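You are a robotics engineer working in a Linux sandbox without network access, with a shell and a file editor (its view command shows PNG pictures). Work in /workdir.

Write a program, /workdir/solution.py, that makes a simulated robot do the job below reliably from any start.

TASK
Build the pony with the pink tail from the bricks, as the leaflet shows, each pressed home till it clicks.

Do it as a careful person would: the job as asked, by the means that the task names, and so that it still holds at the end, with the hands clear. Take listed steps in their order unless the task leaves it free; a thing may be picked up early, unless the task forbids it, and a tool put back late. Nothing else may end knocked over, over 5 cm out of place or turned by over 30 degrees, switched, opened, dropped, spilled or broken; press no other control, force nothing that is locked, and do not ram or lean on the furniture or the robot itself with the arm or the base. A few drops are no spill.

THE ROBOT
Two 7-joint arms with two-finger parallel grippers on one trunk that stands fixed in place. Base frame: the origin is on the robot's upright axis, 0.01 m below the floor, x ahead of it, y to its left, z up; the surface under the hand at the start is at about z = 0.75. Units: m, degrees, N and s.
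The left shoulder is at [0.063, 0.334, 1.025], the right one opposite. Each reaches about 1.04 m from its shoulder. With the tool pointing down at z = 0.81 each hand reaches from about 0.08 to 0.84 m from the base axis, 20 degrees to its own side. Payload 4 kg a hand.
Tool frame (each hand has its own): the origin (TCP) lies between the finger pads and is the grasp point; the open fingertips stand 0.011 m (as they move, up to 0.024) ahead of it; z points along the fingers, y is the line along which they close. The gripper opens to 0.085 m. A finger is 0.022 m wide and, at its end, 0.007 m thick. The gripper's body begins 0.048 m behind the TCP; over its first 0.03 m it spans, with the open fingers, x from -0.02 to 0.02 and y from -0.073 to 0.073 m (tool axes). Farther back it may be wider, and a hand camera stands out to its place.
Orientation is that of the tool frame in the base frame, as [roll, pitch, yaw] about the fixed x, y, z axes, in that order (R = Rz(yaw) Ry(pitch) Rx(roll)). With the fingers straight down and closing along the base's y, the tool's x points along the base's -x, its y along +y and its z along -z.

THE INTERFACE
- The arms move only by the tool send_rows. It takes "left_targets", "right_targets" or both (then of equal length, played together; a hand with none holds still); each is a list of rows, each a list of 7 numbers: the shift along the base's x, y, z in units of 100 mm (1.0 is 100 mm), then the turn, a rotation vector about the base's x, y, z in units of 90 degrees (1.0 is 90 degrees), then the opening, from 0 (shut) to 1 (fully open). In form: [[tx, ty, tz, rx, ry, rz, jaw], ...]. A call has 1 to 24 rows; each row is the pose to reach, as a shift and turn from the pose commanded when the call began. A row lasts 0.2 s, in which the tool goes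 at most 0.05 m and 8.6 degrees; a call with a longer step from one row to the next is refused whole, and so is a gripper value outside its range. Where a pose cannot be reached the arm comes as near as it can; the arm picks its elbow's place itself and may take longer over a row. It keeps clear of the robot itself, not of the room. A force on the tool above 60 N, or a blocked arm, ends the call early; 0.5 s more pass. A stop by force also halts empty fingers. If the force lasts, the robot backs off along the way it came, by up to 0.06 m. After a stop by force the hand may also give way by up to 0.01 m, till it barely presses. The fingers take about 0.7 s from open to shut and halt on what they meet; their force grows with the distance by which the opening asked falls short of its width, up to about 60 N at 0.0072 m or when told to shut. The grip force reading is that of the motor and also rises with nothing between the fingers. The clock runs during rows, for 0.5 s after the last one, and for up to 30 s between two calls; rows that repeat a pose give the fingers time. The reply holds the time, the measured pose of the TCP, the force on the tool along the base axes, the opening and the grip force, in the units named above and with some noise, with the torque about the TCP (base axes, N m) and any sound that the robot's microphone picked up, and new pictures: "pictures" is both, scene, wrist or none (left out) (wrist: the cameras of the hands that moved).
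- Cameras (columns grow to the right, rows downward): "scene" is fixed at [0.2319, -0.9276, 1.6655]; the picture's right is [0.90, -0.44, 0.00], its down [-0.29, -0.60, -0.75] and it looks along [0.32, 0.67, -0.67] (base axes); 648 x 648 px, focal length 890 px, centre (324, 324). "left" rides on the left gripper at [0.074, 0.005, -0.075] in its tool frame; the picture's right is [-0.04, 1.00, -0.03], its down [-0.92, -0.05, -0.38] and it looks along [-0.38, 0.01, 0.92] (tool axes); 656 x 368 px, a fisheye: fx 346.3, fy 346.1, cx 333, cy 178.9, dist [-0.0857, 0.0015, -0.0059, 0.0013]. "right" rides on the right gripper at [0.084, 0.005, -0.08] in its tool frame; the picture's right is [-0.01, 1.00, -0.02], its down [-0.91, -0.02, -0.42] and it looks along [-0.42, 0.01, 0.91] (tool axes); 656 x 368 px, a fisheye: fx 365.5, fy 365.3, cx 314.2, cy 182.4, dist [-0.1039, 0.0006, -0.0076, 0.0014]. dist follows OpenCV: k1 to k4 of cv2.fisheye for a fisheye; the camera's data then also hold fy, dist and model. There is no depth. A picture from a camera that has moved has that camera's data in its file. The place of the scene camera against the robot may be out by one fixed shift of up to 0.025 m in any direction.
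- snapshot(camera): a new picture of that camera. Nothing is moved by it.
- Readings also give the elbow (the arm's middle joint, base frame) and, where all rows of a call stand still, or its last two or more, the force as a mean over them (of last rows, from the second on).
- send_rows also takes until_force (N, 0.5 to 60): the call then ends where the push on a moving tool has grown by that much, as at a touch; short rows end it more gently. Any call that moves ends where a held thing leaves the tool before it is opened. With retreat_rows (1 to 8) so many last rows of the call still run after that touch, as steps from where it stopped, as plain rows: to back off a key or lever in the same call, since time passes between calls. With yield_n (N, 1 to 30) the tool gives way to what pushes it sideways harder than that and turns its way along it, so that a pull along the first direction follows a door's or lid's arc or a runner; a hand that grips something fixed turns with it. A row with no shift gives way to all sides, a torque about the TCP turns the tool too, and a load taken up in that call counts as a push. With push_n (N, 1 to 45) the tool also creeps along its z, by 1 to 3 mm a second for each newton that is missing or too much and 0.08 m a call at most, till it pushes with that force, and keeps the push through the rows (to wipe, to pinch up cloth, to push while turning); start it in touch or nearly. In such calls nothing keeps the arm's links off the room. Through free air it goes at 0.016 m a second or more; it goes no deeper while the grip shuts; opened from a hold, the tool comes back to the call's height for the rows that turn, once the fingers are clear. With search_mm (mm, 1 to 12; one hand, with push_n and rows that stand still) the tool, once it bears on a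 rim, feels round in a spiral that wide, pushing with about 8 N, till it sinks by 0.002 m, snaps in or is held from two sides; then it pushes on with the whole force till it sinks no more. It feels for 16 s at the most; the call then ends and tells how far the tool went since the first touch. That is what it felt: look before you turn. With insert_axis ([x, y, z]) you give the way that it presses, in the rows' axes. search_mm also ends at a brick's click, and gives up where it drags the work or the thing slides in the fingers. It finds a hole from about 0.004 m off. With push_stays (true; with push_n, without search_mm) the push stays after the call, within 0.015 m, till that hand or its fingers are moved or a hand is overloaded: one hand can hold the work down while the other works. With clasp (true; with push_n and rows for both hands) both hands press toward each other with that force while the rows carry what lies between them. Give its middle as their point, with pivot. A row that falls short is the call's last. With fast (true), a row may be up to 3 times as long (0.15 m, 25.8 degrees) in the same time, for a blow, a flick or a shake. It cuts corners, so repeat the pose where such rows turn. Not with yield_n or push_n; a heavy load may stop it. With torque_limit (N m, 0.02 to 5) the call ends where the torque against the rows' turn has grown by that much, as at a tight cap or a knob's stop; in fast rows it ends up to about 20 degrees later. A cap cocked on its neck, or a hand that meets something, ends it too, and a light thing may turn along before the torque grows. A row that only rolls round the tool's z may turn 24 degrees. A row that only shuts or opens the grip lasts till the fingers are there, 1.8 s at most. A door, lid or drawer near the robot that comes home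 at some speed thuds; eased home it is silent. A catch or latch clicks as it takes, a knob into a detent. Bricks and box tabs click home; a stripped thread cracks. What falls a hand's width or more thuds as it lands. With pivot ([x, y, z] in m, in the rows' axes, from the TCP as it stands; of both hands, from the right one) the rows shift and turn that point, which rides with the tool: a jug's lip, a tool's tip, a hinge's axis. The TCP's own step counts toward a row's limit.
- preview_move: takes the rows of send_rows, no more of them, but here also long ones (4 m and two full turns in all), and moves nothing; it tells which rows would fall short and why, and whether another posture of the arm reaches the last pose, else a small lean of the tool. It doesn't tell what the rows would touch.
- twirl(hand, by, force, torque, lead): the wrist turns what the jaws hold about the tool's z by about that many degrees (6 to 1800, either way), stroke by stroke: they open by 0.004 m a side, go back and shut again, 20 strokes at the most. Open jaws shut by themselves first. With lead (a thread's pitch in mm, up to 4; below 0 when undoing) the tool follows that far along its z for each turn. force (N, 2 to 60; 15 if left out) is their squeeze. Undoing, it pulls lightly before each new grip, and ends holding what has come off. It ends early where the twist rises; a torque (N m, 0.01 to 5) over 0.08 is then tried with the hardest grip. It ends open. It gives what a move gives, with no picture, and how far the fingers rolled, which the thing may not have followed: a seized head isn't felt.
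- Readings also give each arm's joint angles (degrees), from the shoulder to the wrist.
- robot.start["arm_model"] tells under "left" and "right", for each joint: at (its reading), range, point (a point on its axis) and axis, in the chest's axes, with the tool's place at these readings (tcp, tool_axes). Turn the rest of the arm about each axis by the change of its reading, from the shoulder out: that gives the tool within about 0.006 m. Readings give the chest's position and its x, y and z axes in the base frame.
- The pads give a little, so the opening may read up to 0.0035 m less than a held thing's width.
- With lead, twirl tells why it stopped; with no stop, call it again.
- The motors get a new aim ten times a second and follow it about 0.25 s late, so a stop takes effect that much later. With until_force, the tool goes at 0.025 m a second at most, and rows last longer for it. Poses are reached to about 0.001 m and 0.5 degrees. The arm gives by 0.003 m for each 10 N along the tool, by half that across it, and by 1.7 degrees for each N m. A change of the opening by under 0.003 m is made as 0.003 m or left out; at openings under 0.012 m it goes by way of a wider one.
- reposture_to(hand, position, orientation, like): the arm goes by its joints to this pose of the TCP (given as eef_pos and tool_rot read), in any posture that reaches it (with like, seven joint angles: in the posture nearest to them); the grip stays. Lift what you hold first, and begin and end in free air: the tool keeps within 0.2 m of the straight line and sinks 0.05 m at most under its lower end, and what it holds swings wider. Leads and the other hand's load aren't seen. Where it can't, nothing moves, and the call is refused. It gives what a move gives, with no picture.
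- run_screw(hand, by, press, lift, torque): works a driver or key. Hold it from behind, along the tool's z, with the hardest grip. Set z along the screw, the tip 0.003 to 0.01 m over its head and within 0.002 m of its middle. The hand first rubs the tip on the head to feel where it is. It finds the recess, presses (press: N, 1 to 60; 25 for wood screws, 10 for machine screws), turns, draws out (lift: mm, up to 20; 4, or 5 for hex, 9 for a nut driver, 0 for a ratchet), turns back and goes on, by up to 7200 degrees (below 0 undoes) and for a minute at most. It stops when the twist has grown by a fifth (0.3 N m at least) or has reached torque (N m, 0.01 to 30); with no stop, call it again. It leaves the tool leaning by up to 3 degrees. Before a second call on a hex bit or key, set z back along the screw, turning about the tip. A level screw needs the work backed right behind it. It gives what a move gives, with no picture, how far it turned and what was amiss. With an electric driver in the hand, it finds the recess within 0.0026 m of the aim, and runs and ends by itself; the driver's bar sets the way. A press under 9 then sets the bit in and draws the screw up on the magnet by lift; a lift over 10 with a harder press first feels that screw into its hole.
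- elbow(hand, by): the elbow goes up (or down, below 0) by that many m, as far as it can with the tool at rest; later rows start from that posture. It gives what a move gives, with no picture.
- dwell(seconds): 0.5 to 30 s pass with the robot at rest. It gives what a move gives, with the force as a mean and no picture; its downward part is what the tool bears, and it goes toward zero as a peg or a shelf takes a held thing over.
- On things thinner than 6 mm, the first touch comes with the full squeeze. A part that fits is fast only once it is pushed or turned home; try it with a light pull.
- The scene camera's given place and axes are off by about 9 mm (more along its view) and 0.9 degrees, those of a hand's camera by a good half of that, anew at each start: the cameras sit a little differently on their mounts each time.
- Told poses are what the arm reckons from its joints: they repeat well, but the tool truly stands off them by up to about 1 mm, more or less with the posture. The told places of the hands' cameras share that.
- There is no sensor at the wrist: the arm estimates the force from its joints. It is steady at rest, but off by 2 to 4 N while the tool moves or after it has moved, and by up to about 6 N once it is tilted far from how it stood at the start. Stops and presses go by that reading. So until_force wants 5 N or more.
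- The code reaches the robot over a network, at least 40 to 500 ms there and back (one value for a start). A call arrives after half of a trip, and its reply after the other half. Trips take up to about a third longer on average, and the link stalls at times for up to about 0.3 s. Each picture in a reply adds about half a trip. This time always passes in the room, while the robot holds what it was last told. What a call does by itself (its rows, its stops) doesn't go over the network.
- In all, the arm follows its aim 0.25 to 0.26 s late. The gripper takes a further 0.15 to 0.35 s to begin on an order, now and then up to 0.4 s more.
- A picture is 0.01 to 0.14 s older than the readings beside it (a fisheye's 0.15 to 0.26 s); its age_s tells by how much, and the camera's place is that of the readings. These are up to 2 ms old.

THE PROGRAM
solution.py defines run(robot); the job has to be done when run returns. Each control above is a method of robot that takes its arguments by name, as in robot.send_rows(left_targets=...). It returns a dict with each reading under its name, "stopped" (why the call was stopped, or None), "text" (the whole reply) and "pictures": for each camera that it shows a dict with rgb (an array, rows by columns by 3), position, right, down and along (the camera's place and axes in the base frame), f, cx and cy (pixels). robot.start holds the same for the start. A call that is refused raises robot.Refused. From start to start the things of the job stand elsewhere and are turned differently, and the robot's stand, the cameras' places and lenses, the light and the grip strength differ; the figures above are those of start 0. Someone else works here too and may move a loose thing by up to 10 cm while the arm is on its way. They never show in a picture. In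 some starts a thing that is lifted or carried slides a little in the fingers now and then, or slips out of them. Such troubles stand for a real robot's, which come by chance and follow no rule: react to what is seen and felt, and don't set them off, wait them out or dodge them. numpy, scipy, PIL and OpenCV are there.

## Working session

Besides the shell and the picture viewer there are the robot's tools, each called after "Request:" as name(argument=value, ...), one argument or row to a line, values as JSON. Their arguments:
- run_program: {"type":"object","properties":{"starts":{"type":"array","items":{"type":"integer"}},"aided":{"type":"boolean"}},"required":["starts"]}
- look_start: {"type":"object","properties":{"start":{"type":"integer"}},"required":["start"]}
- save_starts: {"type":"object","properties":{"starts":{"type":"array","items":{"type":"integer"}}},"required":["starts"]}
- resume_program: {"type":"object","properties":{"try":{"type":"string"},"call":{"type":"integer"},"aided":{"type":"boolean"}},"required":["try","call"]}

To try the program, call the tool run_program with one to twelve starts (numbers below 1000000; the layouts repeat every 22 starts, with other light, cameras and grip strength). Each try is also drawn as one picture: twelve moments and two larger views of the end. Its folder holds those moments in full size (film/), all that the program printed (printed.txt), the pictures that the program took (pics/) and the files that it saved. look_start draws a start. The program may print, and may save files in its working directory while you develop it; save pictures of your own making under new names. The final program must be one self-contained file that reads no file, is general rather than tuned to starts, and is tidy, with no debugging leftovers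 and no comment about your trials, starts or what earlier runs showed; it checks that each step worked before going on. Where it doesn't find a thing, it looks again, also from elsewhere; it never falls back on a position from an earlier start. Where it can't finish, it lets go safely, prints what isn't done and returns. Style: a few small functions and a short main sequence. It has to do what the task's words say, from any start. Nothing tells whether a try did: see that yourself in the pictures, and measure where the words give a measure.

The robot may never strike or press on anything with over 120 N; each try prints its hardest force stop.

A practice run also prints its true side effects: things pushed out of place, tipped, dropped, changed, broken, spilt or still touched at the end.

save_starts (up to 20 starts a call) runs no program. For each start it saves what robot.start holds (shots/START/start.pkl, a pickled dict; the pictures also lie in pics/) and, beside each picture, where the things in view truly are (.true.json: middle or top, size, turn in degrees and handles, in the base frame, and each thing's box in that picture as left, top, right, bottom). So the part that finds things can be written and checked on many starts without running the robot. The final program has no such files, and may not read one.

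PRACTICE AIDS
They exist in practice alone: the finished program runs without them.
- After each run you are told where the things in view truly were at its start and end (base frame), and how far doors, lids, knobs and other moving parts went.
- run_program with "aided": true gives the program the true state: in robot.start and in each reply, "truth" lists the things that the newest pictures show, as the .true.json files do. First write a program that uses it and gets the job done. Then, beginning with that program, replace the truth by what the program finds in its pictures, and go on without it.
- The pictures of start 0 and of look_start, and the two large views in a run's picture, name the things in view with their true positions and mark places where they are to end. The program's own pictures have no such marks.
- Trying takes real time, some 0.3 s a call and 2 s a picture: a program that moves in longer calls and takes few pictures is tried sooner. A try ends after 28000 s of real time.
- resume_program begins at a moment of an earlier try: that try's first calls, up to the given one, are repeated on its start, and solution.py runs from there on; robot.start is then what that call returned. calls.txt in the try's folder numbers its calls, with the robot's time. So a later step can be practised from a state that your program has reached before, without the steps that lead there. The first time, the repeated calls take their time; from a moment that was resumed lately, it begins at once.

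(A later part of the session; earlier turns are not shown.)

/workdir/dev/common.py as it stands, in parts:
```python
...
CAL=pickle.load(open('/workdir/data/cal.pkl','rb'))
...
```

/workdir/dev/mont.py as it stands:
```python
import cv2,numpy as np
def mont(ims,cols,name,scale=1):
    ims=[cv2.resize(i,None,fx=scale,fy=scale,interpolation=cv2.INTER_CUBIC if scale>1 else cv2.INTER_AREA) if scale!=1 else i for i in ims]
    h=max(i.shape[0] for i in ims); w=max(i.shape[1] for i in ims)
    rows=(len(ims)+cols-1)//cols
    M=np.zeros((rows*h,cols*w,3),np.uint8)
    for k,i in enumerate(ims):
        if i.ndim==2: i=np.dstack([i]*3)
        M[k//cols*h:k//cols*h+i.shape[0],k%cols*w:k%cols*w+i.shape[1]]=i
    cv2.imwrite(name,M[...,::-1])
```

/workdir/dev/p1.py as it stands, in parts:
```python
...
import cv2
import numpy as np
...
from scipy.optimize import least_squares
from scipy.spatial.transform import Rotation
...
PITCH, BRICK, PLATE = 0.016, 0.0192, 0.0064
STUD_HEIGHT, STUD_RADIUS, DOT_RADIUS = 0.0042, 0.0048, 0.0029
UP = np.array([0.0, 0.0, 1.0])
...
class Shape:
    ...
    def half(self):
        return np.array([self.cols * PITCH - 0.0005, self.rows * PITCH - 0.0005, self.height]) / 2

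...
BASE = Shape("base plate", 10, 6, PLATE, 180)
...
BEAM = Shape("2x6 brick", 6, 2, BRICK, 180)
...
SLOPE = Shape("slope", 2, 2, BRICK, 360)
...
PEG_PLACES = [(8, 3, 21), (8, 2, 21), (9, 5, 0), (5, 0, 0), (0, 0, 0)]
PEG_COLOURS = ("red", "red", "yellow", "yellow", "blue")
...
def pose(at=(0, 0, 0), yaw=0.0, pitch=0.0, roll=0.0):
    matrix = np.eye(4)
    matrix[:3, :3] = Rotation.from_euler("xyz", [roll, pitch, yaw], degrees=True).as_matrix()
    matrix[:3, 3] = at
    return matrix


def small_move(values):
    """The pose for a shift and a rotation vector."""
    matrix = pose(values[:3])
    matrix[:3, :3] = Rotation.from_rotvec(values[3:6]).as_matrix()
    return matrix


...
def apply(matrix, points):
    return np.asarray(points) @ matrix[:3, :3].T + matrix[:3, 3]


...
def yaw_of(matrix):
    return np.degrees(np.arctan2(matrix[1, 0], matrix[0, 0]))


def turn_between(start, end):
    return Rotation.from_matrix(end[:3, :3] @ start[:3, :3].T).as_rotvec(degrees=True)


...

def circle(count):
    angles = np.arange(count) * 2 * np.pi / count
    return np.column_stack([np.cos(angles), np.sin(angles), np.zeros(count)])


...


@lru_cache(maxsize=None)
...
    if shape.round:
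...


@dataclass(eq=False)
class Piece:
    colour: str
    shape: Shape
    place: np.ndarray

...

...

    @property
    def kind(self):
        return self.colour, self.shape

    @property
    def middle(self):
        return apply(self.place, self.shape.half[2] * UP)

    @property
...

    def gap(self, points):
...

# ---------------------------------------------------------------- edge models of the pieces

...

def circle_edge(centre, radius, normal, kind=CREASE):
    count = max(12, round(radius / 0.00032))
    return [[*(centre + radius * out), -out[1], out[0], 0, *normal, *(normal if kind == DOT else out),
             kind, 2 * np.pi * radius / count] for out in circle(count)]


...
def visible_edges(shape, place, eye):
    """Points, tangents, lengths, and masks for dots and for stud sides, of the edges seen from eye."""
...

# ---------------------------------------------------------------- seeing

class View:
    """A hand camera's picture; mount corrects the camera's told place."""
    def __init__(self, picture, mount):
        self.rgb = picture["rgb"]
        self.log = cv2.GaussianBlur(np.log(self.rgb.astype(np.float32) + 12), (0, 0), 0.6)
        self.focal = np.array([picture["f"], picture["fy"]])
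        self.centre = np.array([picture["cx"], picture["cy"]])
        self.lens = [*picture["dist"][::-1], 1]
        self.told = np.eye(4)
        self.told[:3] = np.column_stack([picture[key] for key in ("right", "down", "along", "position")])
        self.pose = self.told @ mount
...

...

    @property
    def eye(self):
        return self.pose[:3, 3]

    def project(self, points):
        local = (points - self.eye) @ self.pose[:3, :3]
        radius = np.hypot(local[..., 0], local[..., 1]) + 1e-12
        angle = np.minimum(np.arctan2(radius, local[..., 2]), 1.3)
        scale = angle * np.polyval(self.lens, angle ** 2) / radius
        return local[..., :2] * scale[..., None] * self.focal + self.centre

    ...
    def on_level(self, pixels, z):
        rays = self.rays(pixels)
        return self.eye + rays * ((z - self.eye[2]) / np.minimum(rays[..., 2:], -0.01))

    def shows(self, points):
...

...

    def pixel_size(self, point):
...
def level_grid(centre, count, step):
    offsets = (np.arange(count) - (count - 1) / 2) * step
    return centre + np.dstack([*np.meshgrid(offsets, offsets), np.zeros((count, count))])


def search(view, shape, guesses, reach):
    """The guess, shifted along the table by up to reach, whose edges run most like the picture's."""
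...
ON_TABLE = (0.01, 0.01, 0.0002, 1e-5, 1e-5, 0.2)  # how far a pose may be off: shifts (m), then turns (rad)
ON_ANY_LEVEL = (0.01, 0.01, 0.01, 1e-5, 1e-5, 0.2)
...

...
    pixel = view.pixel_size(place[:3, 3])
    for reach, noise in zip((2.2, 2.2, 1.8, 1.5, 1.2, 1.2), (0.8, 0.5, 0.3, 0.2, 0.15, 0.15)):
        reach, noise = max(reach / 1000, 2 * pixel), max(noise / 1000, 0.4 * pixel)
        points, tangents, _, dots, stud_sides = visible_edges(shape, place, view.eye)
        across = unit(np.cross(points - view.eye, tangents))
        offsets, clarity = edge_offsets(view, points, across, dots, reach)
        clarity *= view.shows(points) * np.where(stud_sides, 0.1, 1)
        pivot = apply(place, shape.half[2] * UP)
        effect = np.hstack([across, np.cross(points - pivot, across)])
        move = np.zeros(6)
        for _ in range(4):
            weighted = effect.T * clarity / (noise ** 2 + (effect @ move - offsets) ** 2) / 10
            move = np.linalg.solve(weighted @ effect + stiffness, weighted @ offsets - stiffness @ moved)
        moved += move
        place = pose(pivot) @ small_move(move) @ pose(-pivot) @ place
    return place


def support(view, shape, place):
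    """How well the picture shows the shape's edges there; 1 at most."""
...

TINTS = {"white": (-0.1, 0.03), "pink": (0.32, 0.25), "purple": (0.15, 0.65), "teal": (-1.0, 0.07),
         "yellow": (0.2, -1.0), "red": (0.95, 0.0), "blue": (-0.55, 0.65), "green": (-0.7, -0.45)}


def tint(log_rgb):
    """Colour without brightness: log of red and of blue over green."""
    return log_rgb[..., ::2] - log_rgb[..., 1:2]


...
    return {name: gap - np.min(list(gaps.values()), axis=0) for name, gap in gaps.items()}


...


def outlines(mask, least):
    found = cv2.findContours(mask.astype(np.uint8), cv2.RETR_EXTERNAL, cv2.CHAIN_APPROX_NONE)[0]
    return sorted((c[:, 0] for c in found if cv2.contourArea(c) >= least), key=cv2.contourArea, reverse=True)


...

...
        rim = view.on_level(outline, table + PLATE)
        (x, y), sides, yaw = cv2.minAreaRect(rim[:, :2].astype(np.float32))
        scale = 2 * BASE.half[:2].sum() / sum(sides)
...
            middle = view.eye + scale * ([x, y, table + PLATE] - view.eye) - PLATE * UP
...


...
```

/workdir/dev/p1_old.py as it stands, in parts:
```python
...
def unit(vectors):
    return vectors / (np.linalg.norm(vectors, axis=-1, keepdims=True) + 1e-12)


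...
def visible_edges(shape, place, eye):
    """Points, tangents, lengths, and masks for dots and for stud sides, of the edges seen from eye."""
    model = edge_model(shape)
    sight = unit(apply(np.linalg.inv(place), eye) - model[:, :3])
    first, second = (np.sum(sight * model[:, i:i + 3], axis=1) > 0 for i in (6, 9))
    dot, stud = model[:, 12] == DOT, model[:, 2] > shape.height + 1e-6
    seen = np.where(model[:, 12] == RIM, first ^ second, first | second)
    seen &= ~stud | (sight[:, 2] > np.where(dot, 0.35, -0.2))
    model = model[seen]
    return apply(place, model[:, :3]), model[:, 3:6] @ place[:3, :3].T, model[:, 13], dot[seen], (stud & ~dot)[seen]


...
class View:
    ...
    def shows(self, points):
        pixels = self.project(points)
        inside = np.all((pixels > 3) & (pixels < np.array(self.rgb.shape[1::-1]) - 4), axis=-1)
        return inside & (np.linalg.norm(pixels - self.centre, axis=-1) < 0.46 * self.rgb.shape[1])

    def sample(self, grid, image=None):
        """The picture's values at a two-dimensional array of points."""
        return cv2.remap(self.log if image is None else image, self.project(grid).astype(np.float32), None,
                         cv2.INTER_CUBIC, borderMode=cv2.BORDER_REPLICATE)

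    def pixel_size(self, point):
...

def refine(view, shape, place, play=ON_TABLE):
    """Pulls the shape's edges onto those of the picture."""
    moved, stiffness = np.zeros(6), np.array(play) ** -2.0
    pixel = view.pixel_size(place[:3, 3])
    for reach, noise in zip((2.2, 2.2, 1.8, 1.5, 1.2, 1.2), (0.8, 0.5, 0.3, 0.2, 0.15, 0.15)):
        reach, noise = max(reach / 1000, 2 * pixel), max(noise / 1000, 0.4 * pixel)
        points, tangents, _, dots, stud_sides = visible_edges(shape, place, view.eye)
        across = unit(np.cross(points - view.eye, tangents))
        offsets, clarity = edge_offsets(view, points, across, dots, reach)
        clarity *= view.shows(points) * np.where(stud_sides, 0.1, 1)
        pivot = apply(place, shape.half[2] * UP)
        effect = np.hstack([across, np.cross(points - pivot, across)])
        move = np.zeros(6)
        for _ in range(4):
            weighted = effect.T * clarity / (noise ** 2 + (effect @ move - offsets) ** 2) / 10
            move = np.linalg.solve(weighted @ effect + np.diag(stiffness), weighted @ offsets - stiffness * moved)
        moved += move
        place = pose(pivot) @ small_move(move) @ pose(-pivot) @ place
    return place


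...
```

```bash
cd /workdir && cp dev/p1.py dev/p1_old.py && python - <<'E'
s=open('dev/p1.py').read()
head=s[:s.index('# ---------------------------------------------------------------- edge models')]
edges=s[s.index('# ---------------------------------------------------------------- edge models'):s.index('# ---------------------------------------------------------------- seeing')]
see=s[s.index('# ---------------------------------------------------------------- seeing'):s.index('def tint(')]
circle=edges[edges.index('def circle(count)'):edges.index('def circle_edge')]
edges=edges.replace(circle,'')
head=head.replace("import numpy as np\n","import numpy as np\nfrom numpy.linalg import inv, norm\n")
head+=circle+'''def lattice(low, high, step):
    """Points that fill a box, its corners among them."""
    return np.array(list(product(*(np.linspace(a, b, int((b - a) / step) + 2) for a, b in zip(low, high)))))


@lru_cache(maxsize=None)
def body_points(shape):
    """Points that stand for the shape when room is measured."""
    points = lattice(shape.half * [-1, -1, 0], shape.half * [1, 1, 2], 0.012)
    if shape.round:
        points = np.vstack([circle(12) * shape.half[0] + z * UP for z in np.linspace(0, shape.height, 3)])
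    if shape is SLOPE:
        points[:, 2] = np.minimum(points[:, 2], shape.height + points[:, 0])
    return np.vstack([points, *(stud + (shape.height + STUD_HEIGHT) * UP for stud in shape.studs)])


@dataclass(eq=False)
class Piece:
    colour: str
    shape: Shape
    place: np.ndarray

    def __str__(self):
        return f"{self.colour} {self.shape.name}"

    def at(self, place):
        return Piece(self.colour, self.shape, place)

    @property
    def kind(self):
        return self.colour, self.shape

    @property
    def middle(self):
        return apply(self.place, self.shape.half[2] * UP)

    @property
    def points(self):
        return apply(self.place, body_points(self.shape))

    def gap(self, points):
        """How far the points are from the box round the piece's body."""
        local = apply(inv(self.place), points) - self.shape.half[2] * UP
        return norm(np.maximum(np.abs(local) - self.shape.half, 0), axis=-1)


'''
see=see.replace('''        self.pose = self.told @ mount
''','''        self.pose = self.told @ mount
        self.hide([])

    def hide(self, bodies):
        """From now on, leaves out the lens's dark corners and what these sets of points cover."""
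        self.clear = np.zeros(self.rgb.shape[:2], np.uint8)
        cv2.circle(self.clear, self.centre.astype(int), int(0.46 * self.rgb.shape[1]), 1, -1)
        for points in bodies:
            cv2.fillConvexPoly(self.clear, cv2.convexHull(self.project(points).astype(np.int32)), 0)
        self.clear = cv2.erode(self.clear, np.ones((7, 7)), borderValue=0)
''')
see=see.replace('''        pixels = self.project(points)
        inside = np.all((pixels > 3) & (pixels < np.array(self.rgb.shape[1::-1]) - 4), axis=-1)
        return inside & (np.linalg.norm(pixels - self.centre, axis=-1) < 0.46 * self.rgb.shape[1])
''','''        pixels = np.clip(self.project(points).astype(int), 0, np.array(self.clear.shape[::-1]) - 1)
        return self.clear[pixels[..., 1], pixels[..., 0]] > 0
''')
see=see.replace('''    def sample(self, grid, image=None):
        """The picture's values at a two-dimensional array of points."""
        return cv2.remap(self.log if image is None else image, self.project(grid).astype(np.float32), None,
                         cv2.INTER_CUBIC, borderMode=cv2.BORDER_REPLICATE)
''','''    def sample(self, grid):
        """The picture's log colours at a two-dimensional array of points."""
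        pixels = self.project(grid).astype(np.float32)
        return cv2.remap(self.log, pixels, None, cv2.INTER_CUBIC, borderMode=cv2.BORDER_REPLICATE)
''')
see=see.replace('''def refine(view, shape, place, play=ON_TABLE):
    """Pulls the shape's edges onto those of the picture."""
    moved, stiffness = np.zeros(6), np.array(play) ** -2.0
''','''def refine(view, shape, place, play=ON_TABLE, heading=0.0):
    """Pulls the shape's edges onto those of the picture; play is given in axes turned to the heading."""
    axes = np.kron(np.eye(2), pose(yaw=heading)[:3, :3])
    moved, stiffness = np.zeros(6), axes @ np.diag(np.array(play) ** -2.0) @ axes.T
''').replace("weighted @ effect + np.diag(stiffness), weighted @ offsets - stiffness * moved","weighted @ effect + stiffness, weighted @ offsets - stiffness @ moved")
rest='''TINTS = {"white": (-0.1, 0.03), "pink": (0.32, 0.25), "purple": (0.15, 0.65), "teal": (-1.0, 0.07),
         "yellow": (0.2, -1.0), "red": (0.95, 0.0), "blue": (-0.55, 0.65), "green": (-0.7, -0.45)}


def tint(log_rgb):
    """Colour without brightness: log of red and of blue over green."""
    return log_rgb[..., ::2] - log_rgb[..., 1:2]


def colour_doubts(tints):
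    """For each colour, how much farther the tints are from it than from the nearest one."""
    gaps = {name: norm(tints - value, axis=-1) for name, value in TINTS.items()}
    return {name: gap - np.min(list(gaps.values()), axis=0) for name, gap in gaps.items()}


def is_green(log_rgb):
    return np.all(tint(log_rgb) < [-0.27, -0.08], axis=-1)


def outlines(mask, least):
    found = cv2.findContours(mask.astype(np.uint8), cv2.RETR_EXTERNAL, cv2.CHAIN_APPROX_NONE)[0]
    return sorted((c[:, 0] for c in found if cv2.contourArea(c) >= least), key=cv2.contourArea, reverse=True)


# ---------------------------------------------------------------- finding the base plate

def base_guesses(view, table):
    """Rough poses for green patches of the base plate's size; table is the rough height of its foot."""
    for outline in outlines(is_green(cv2.GaussianBlur(view.log, (0, 0), 1)), 3000):
        rim = view.on_level(outline, table + PLATE)
        (x, y), sides, yaw = cv2.minAreaRect(rim[:, :2].astype(np.float32))
        scale = 2 * BASE.half[:2].sum() / sum(sides)
        if 0.75 < scale < 1.25:
            middle = view.eye + scale * ([x, y, table + PLATE] - view.eye) - PLATE * UP
            yield pose(middle, yaw + 90 * (sides[0] < sides[1]))


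def fit_base(view, guess, play):
    """The base plate's pose near the guess, or None where its studs or its outline don't bear it out."""
    place = search(view, BASE, [guess @ pose(yaw=turn) for turn in (0, -1.5, 1.5, -3, 3, -4.5, 4.5)], 0.007)
    place = refine(view, BASE, refine(view, BASE, place, np.minimum(play, ON_ANY_LEVEL)), play)
    grid = level_grid(PLATE * UP, 28, PITCH / 2)
    green, seen = is_green(view.sample(apply(place, grid))), view.shows(apply(place, grid))
    wrong = [np.sum(seen & (green != np.all(np.abs(grid[..., :2] - slip) < BASE.half[:2], axis=2)))
             for slip in [(0, 0), *circle(4)[:, :2] * PITCH]]
    return place if wrong[0] < min(wrong[1:]) and support(view, BASE, place) > 0.5 else None


def solve_mount(sightings):
    """From pairs of told camera pose and seen base pose: mount correction, base pose, worst misfit (m)."""
    def misfits(values):
        mount, base = small_move(values), pose(values[6:9], values[9])
        seen = [told @ mount @ inv(told) @ place for told, place in sightings]
        return np.array([[*(place - base)[:3, 3], *turn_between(base, place) * 0.0015] for place in seen])

    def residuals(values):
        return np.concatenate([misfits(values).ravel() / 0.0002, values[:3] / 0.005, values[3:6] / 0.008])

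    last = sightings[-1][1]
    values = least_squares(residuals, [0] * 6 + [*last[:3, 3], yaw_of(last)], x_scale="jac", loss="soft_l1").x
    return small_move(values), pose(values[6:9], values[9]), np.abs(misfits(values)).max()


# ---------------------------------------------------------------- finding the loose pieces

def likeness(view, piece):
    """Support for the piece by its edges, less the doubt about its colour."""
    rings = piece.middle + circle(16) * piece.shape.half[1] * [[[0.3]], [[0.55]]]
    doubts = colour_doubts(np.median(tint(view.sample(rings)), axis=(0, 1)))
    return support(view, piece.shape, piece.place) - doubts[piece.colour]


def shows_whole(view, piece):
    return view.shows(piece.points).all()


def busy_spots(view, table):
    """Places just over the table round which the picture has edges in all directions."""
    grid = level_grid(np.array([*view.eye[:2], table + 0.012]), 440, 0.001)
    dy, dx = np.gradient(view.sample(grid), axis=(0, 1))
    xx, yy, xy = (np.mean(a * b, axis=2) for a, b in ((dx, dx), (dy, dy), (dx, dy)))
    weight = view.shows(grid) / (xx + yy + 0.08 ** 2)
    xx, yy, xy = (cv2.GaussianBlur(part * weight, (0, 0), 11) for part in (xx, yy, xy))
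    busy = xx + yy - np.hypot(xx - yy, 2 * xy)
    return grid[(busy == cv2.dilate(busy, np.ones((15, 15)))) & (busy > 0.03)]


def fit_at(view, kind, spot, reach):
    guesses = [pose(spot, yaw) for yaw in range(0, kind[1].period or 1, 6 if kind[1] is BEAM else 15)]
    return Piece(*kind, refine(view, kind[1], search(view, kind[1], guesses, reach)))


def sightings(view, kinds, table):
    for spot in busy_spots(view, table):
        if spot[0] < 0.42 or abs(spot[1]) > 0.55:
            continue
        doubts = colour_doubts(tint(view.sample(spot + circle(8)[None] * 0.006)))
        for colour, shape in kinds:
            if np.median(doubts[colour]) < 0.15:
                piece = fit_at(view, (colour, shape), [*spot[:2], table], max(shape.half[0], 0.012))
                if shows_whole(view, piece) and likeness(view, piece) > 0.45:
                    yield piece


def find_pieces(views, wanted, table, known):
    """Those of the wanted kinds of pieces on which two pictures agree, clear of the known pieces."""
    rated = []
    for view in views:
        for piece in sightings(view, set(wanted), table):
            second = max((likeness(other, piece.at(refine(other, piece.shape, piece.place)))
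                          for other in views if other is not view and shows_whole(other, piece)), default=0)
            if second > 0.35:
                size = visible_edges(piece.shape, piece.place, view.eye)[2].sum()
                rated.append(((likeness(view, piece) + second - 0.7) * size, piece))
    found, wanted = [], list(wanted)
    for _, piece in sorted(rated, key=lambda entry: -entry[0]):
        apart = all(min(piece.gap(other.middle), other.gap(piece.middle)) > 0.006 for other in found + known)
        if apart and piece.kind in wanted:
            found.append(piece)
            wanted.remove(piece.kind)
    return found


# ---------------------------------------------------------------- reading the leaflet

PANEL_HEIGHTS = np.array([[0.021], [0.021], [0.068], [0.068]])  # of the corners of its picture from above


def corner_rays(view, outline):
    """Rays to the corners of the four-sided figure round an outline, from the lower left one anticlockwise."""
    local = view.rays(outline) @ view.pose[:3, :3]
    hull = cv2.convexHull((1000 * local[:, :2] / local[:, 2:]).astype(np.float32))
    corners = cv2.approxPolyN(hull, 4).reshape(-1, 2) / 1000
    right, down = (corners - corners.mean(axis=0)).T
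    return np.insert(corners[np.argsort(np.arctan2(-down, right))], 2, 1, axis=1) @ view.pose[:3, :3].T


def panels(view, table):
    """The leaflet's picture from above, if it shows: its size in pixels, its corners, its colours stud by stud."""
    for outline in outlines(is_green(view.log) | (norm(tint(view.log) - TINTS["white"], axis=2) > 0.4), 1200):
        rays = corner_rays(view, outline)
        weights = np.linalg.lstsq(np.column_stack([-rays[0], rays[1], rays[3]]), rays[2])[0]
        origin, right, top = rays[[0, 1, 3]] * weights[:, None]
        across, up = np.meshgrid((np.arange(50) + 0.5) / 50, (np.arange(30) + 0.5) / 30)
        flat = view.sample(view.eye + origin + across[..., None] * (right - origin) + up[..., None] * (top - origin))
        cells = tint(cv2.blur(flat, (3, 3))[2::5, 2::5])
        doubts = colour_doubts(cells - cells[2:4, 3:5].mean(axis=(0, 1)) + TINTS["white"])
        pony = [doubts["pink"][2:4, 1:3], doubts["yellow"][2:4, 5:7], doubts["green"][[1, 4]]]
        if max(part.mean() for part in pony) < 0.1:
            corners = view.eye + rays * (table + PANEL_HEIGHTS - view.eye[2]) / rays[:, 2:]
            yield cv2.contourArea(outline), corners, doubts


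def peg_colours(found):
    """The colours for PEG_PLACES that fit the sightings of the picture from above best."""
    def doubt(colours):
        return sum(size * doubts[colour][row, col]
                   for size, _, doubts in found for colour, (col, row, _) in zip(colours, PEG_PLACES))
    return min(permutations(PEG_COLOURS), key=doubt)


def leaflet_points(corners):
    """Points on the leaflet, which stands like a tent, from the corners of the picture at its lower right."""
    along = corners[1] + corners[2] - corners[0] - corners[3]
    foot = pose(corners[1] - PANEL_HEIGHTS[1] * UP, np.degrees(np.arctan2(along[1], along[0]))) @ pose([0, -0.012, 0])
    sheet = lattice([-0.41, 0, 0], [0.015, 0.3, 0], 0.015)[::2]
    back = sheet[(sheet[:, 0] < -0.4) | (sheet[:, 0] > 0.01)]
    return np.vstack([apply(foot @ pose(roll=60), sheet), apply(foot @ pose([0, 0.2, 0], roll=100), back)])


def clutter_points(views, table):
    """Points well over the table that look strongly coloured from all sides."""
    grid = lattice([0.45, -0.65, table + 0.035], [1.0, 0.55, table + 0.15], 0.012)[:, None]
    parts = np.array_split(grid, 4)
    seen, plain = 0, 0
    for view in views:
        tints = tint(np.vstack([view.sample(part) for part in parts]))
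        seen = seen + view.shows(grid)
        plain = plain + (view.shows(grid) & (norm(tints, axis=-1) < 0.3))
    return grid[(seen >= 3) & (plain <= seen // 4)]
'''
s=(head+edges+see+rest).replace('np.linalg.norm','norm').replace('np.linalg.inv','inv')
open('dev/p1.py','w').write(s)
E
cat > dev/t_clut.py <<'E'
from common import *
ims=[]
for s in (0,2,8,10,12,13,15,18,19,33):
    P,T=pickle.load(open(f'data/{s}.pkl','rb')); z=CAL[s,'right'][1][2,3]
    V=[View(p,CAL[s,p['hand']][0]) for p in P if p['tag'] in('survey','leaf')]
    t0=time.time(); C=clutter_points(V,z); print(s,len(C),round(time.time()-t0,1))
    F=[f for v in V for f in panels(v,z)]; L=leaflet_points(max(F,key=lambda f:f[0])[1])
    S=pickle.load(open(f'shots/{s}/start.pkl','rb'))['pictures']['scene']; im=S['rgb'].copy()
    for pts,col in((L,(255,0,0)),(C,(0,255,0))):
        l=(pts-S['position'])@np.array([S['right'],S['down'],S['along']]).T
        for x,y in (l[:,:2]/l[:,2:]*S['f']+[S['cx'],S['cy']]).astype(int):
            if 0<=x<648 and 0<=y<648: im[y:y+2,x:x+2]=col
    ims.append(im[100:560])
mont(ims[:9],3,'v/a.png')
E
python dev/t_clut.py
```

```text
0 217 0.1
2 156 0.1
8 347 0.1
10 113 0.1
12 217 0.1
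13 257 0.1
15 254 0.1
18 251 0.1
19 178 0.1
33 205 0.1
```

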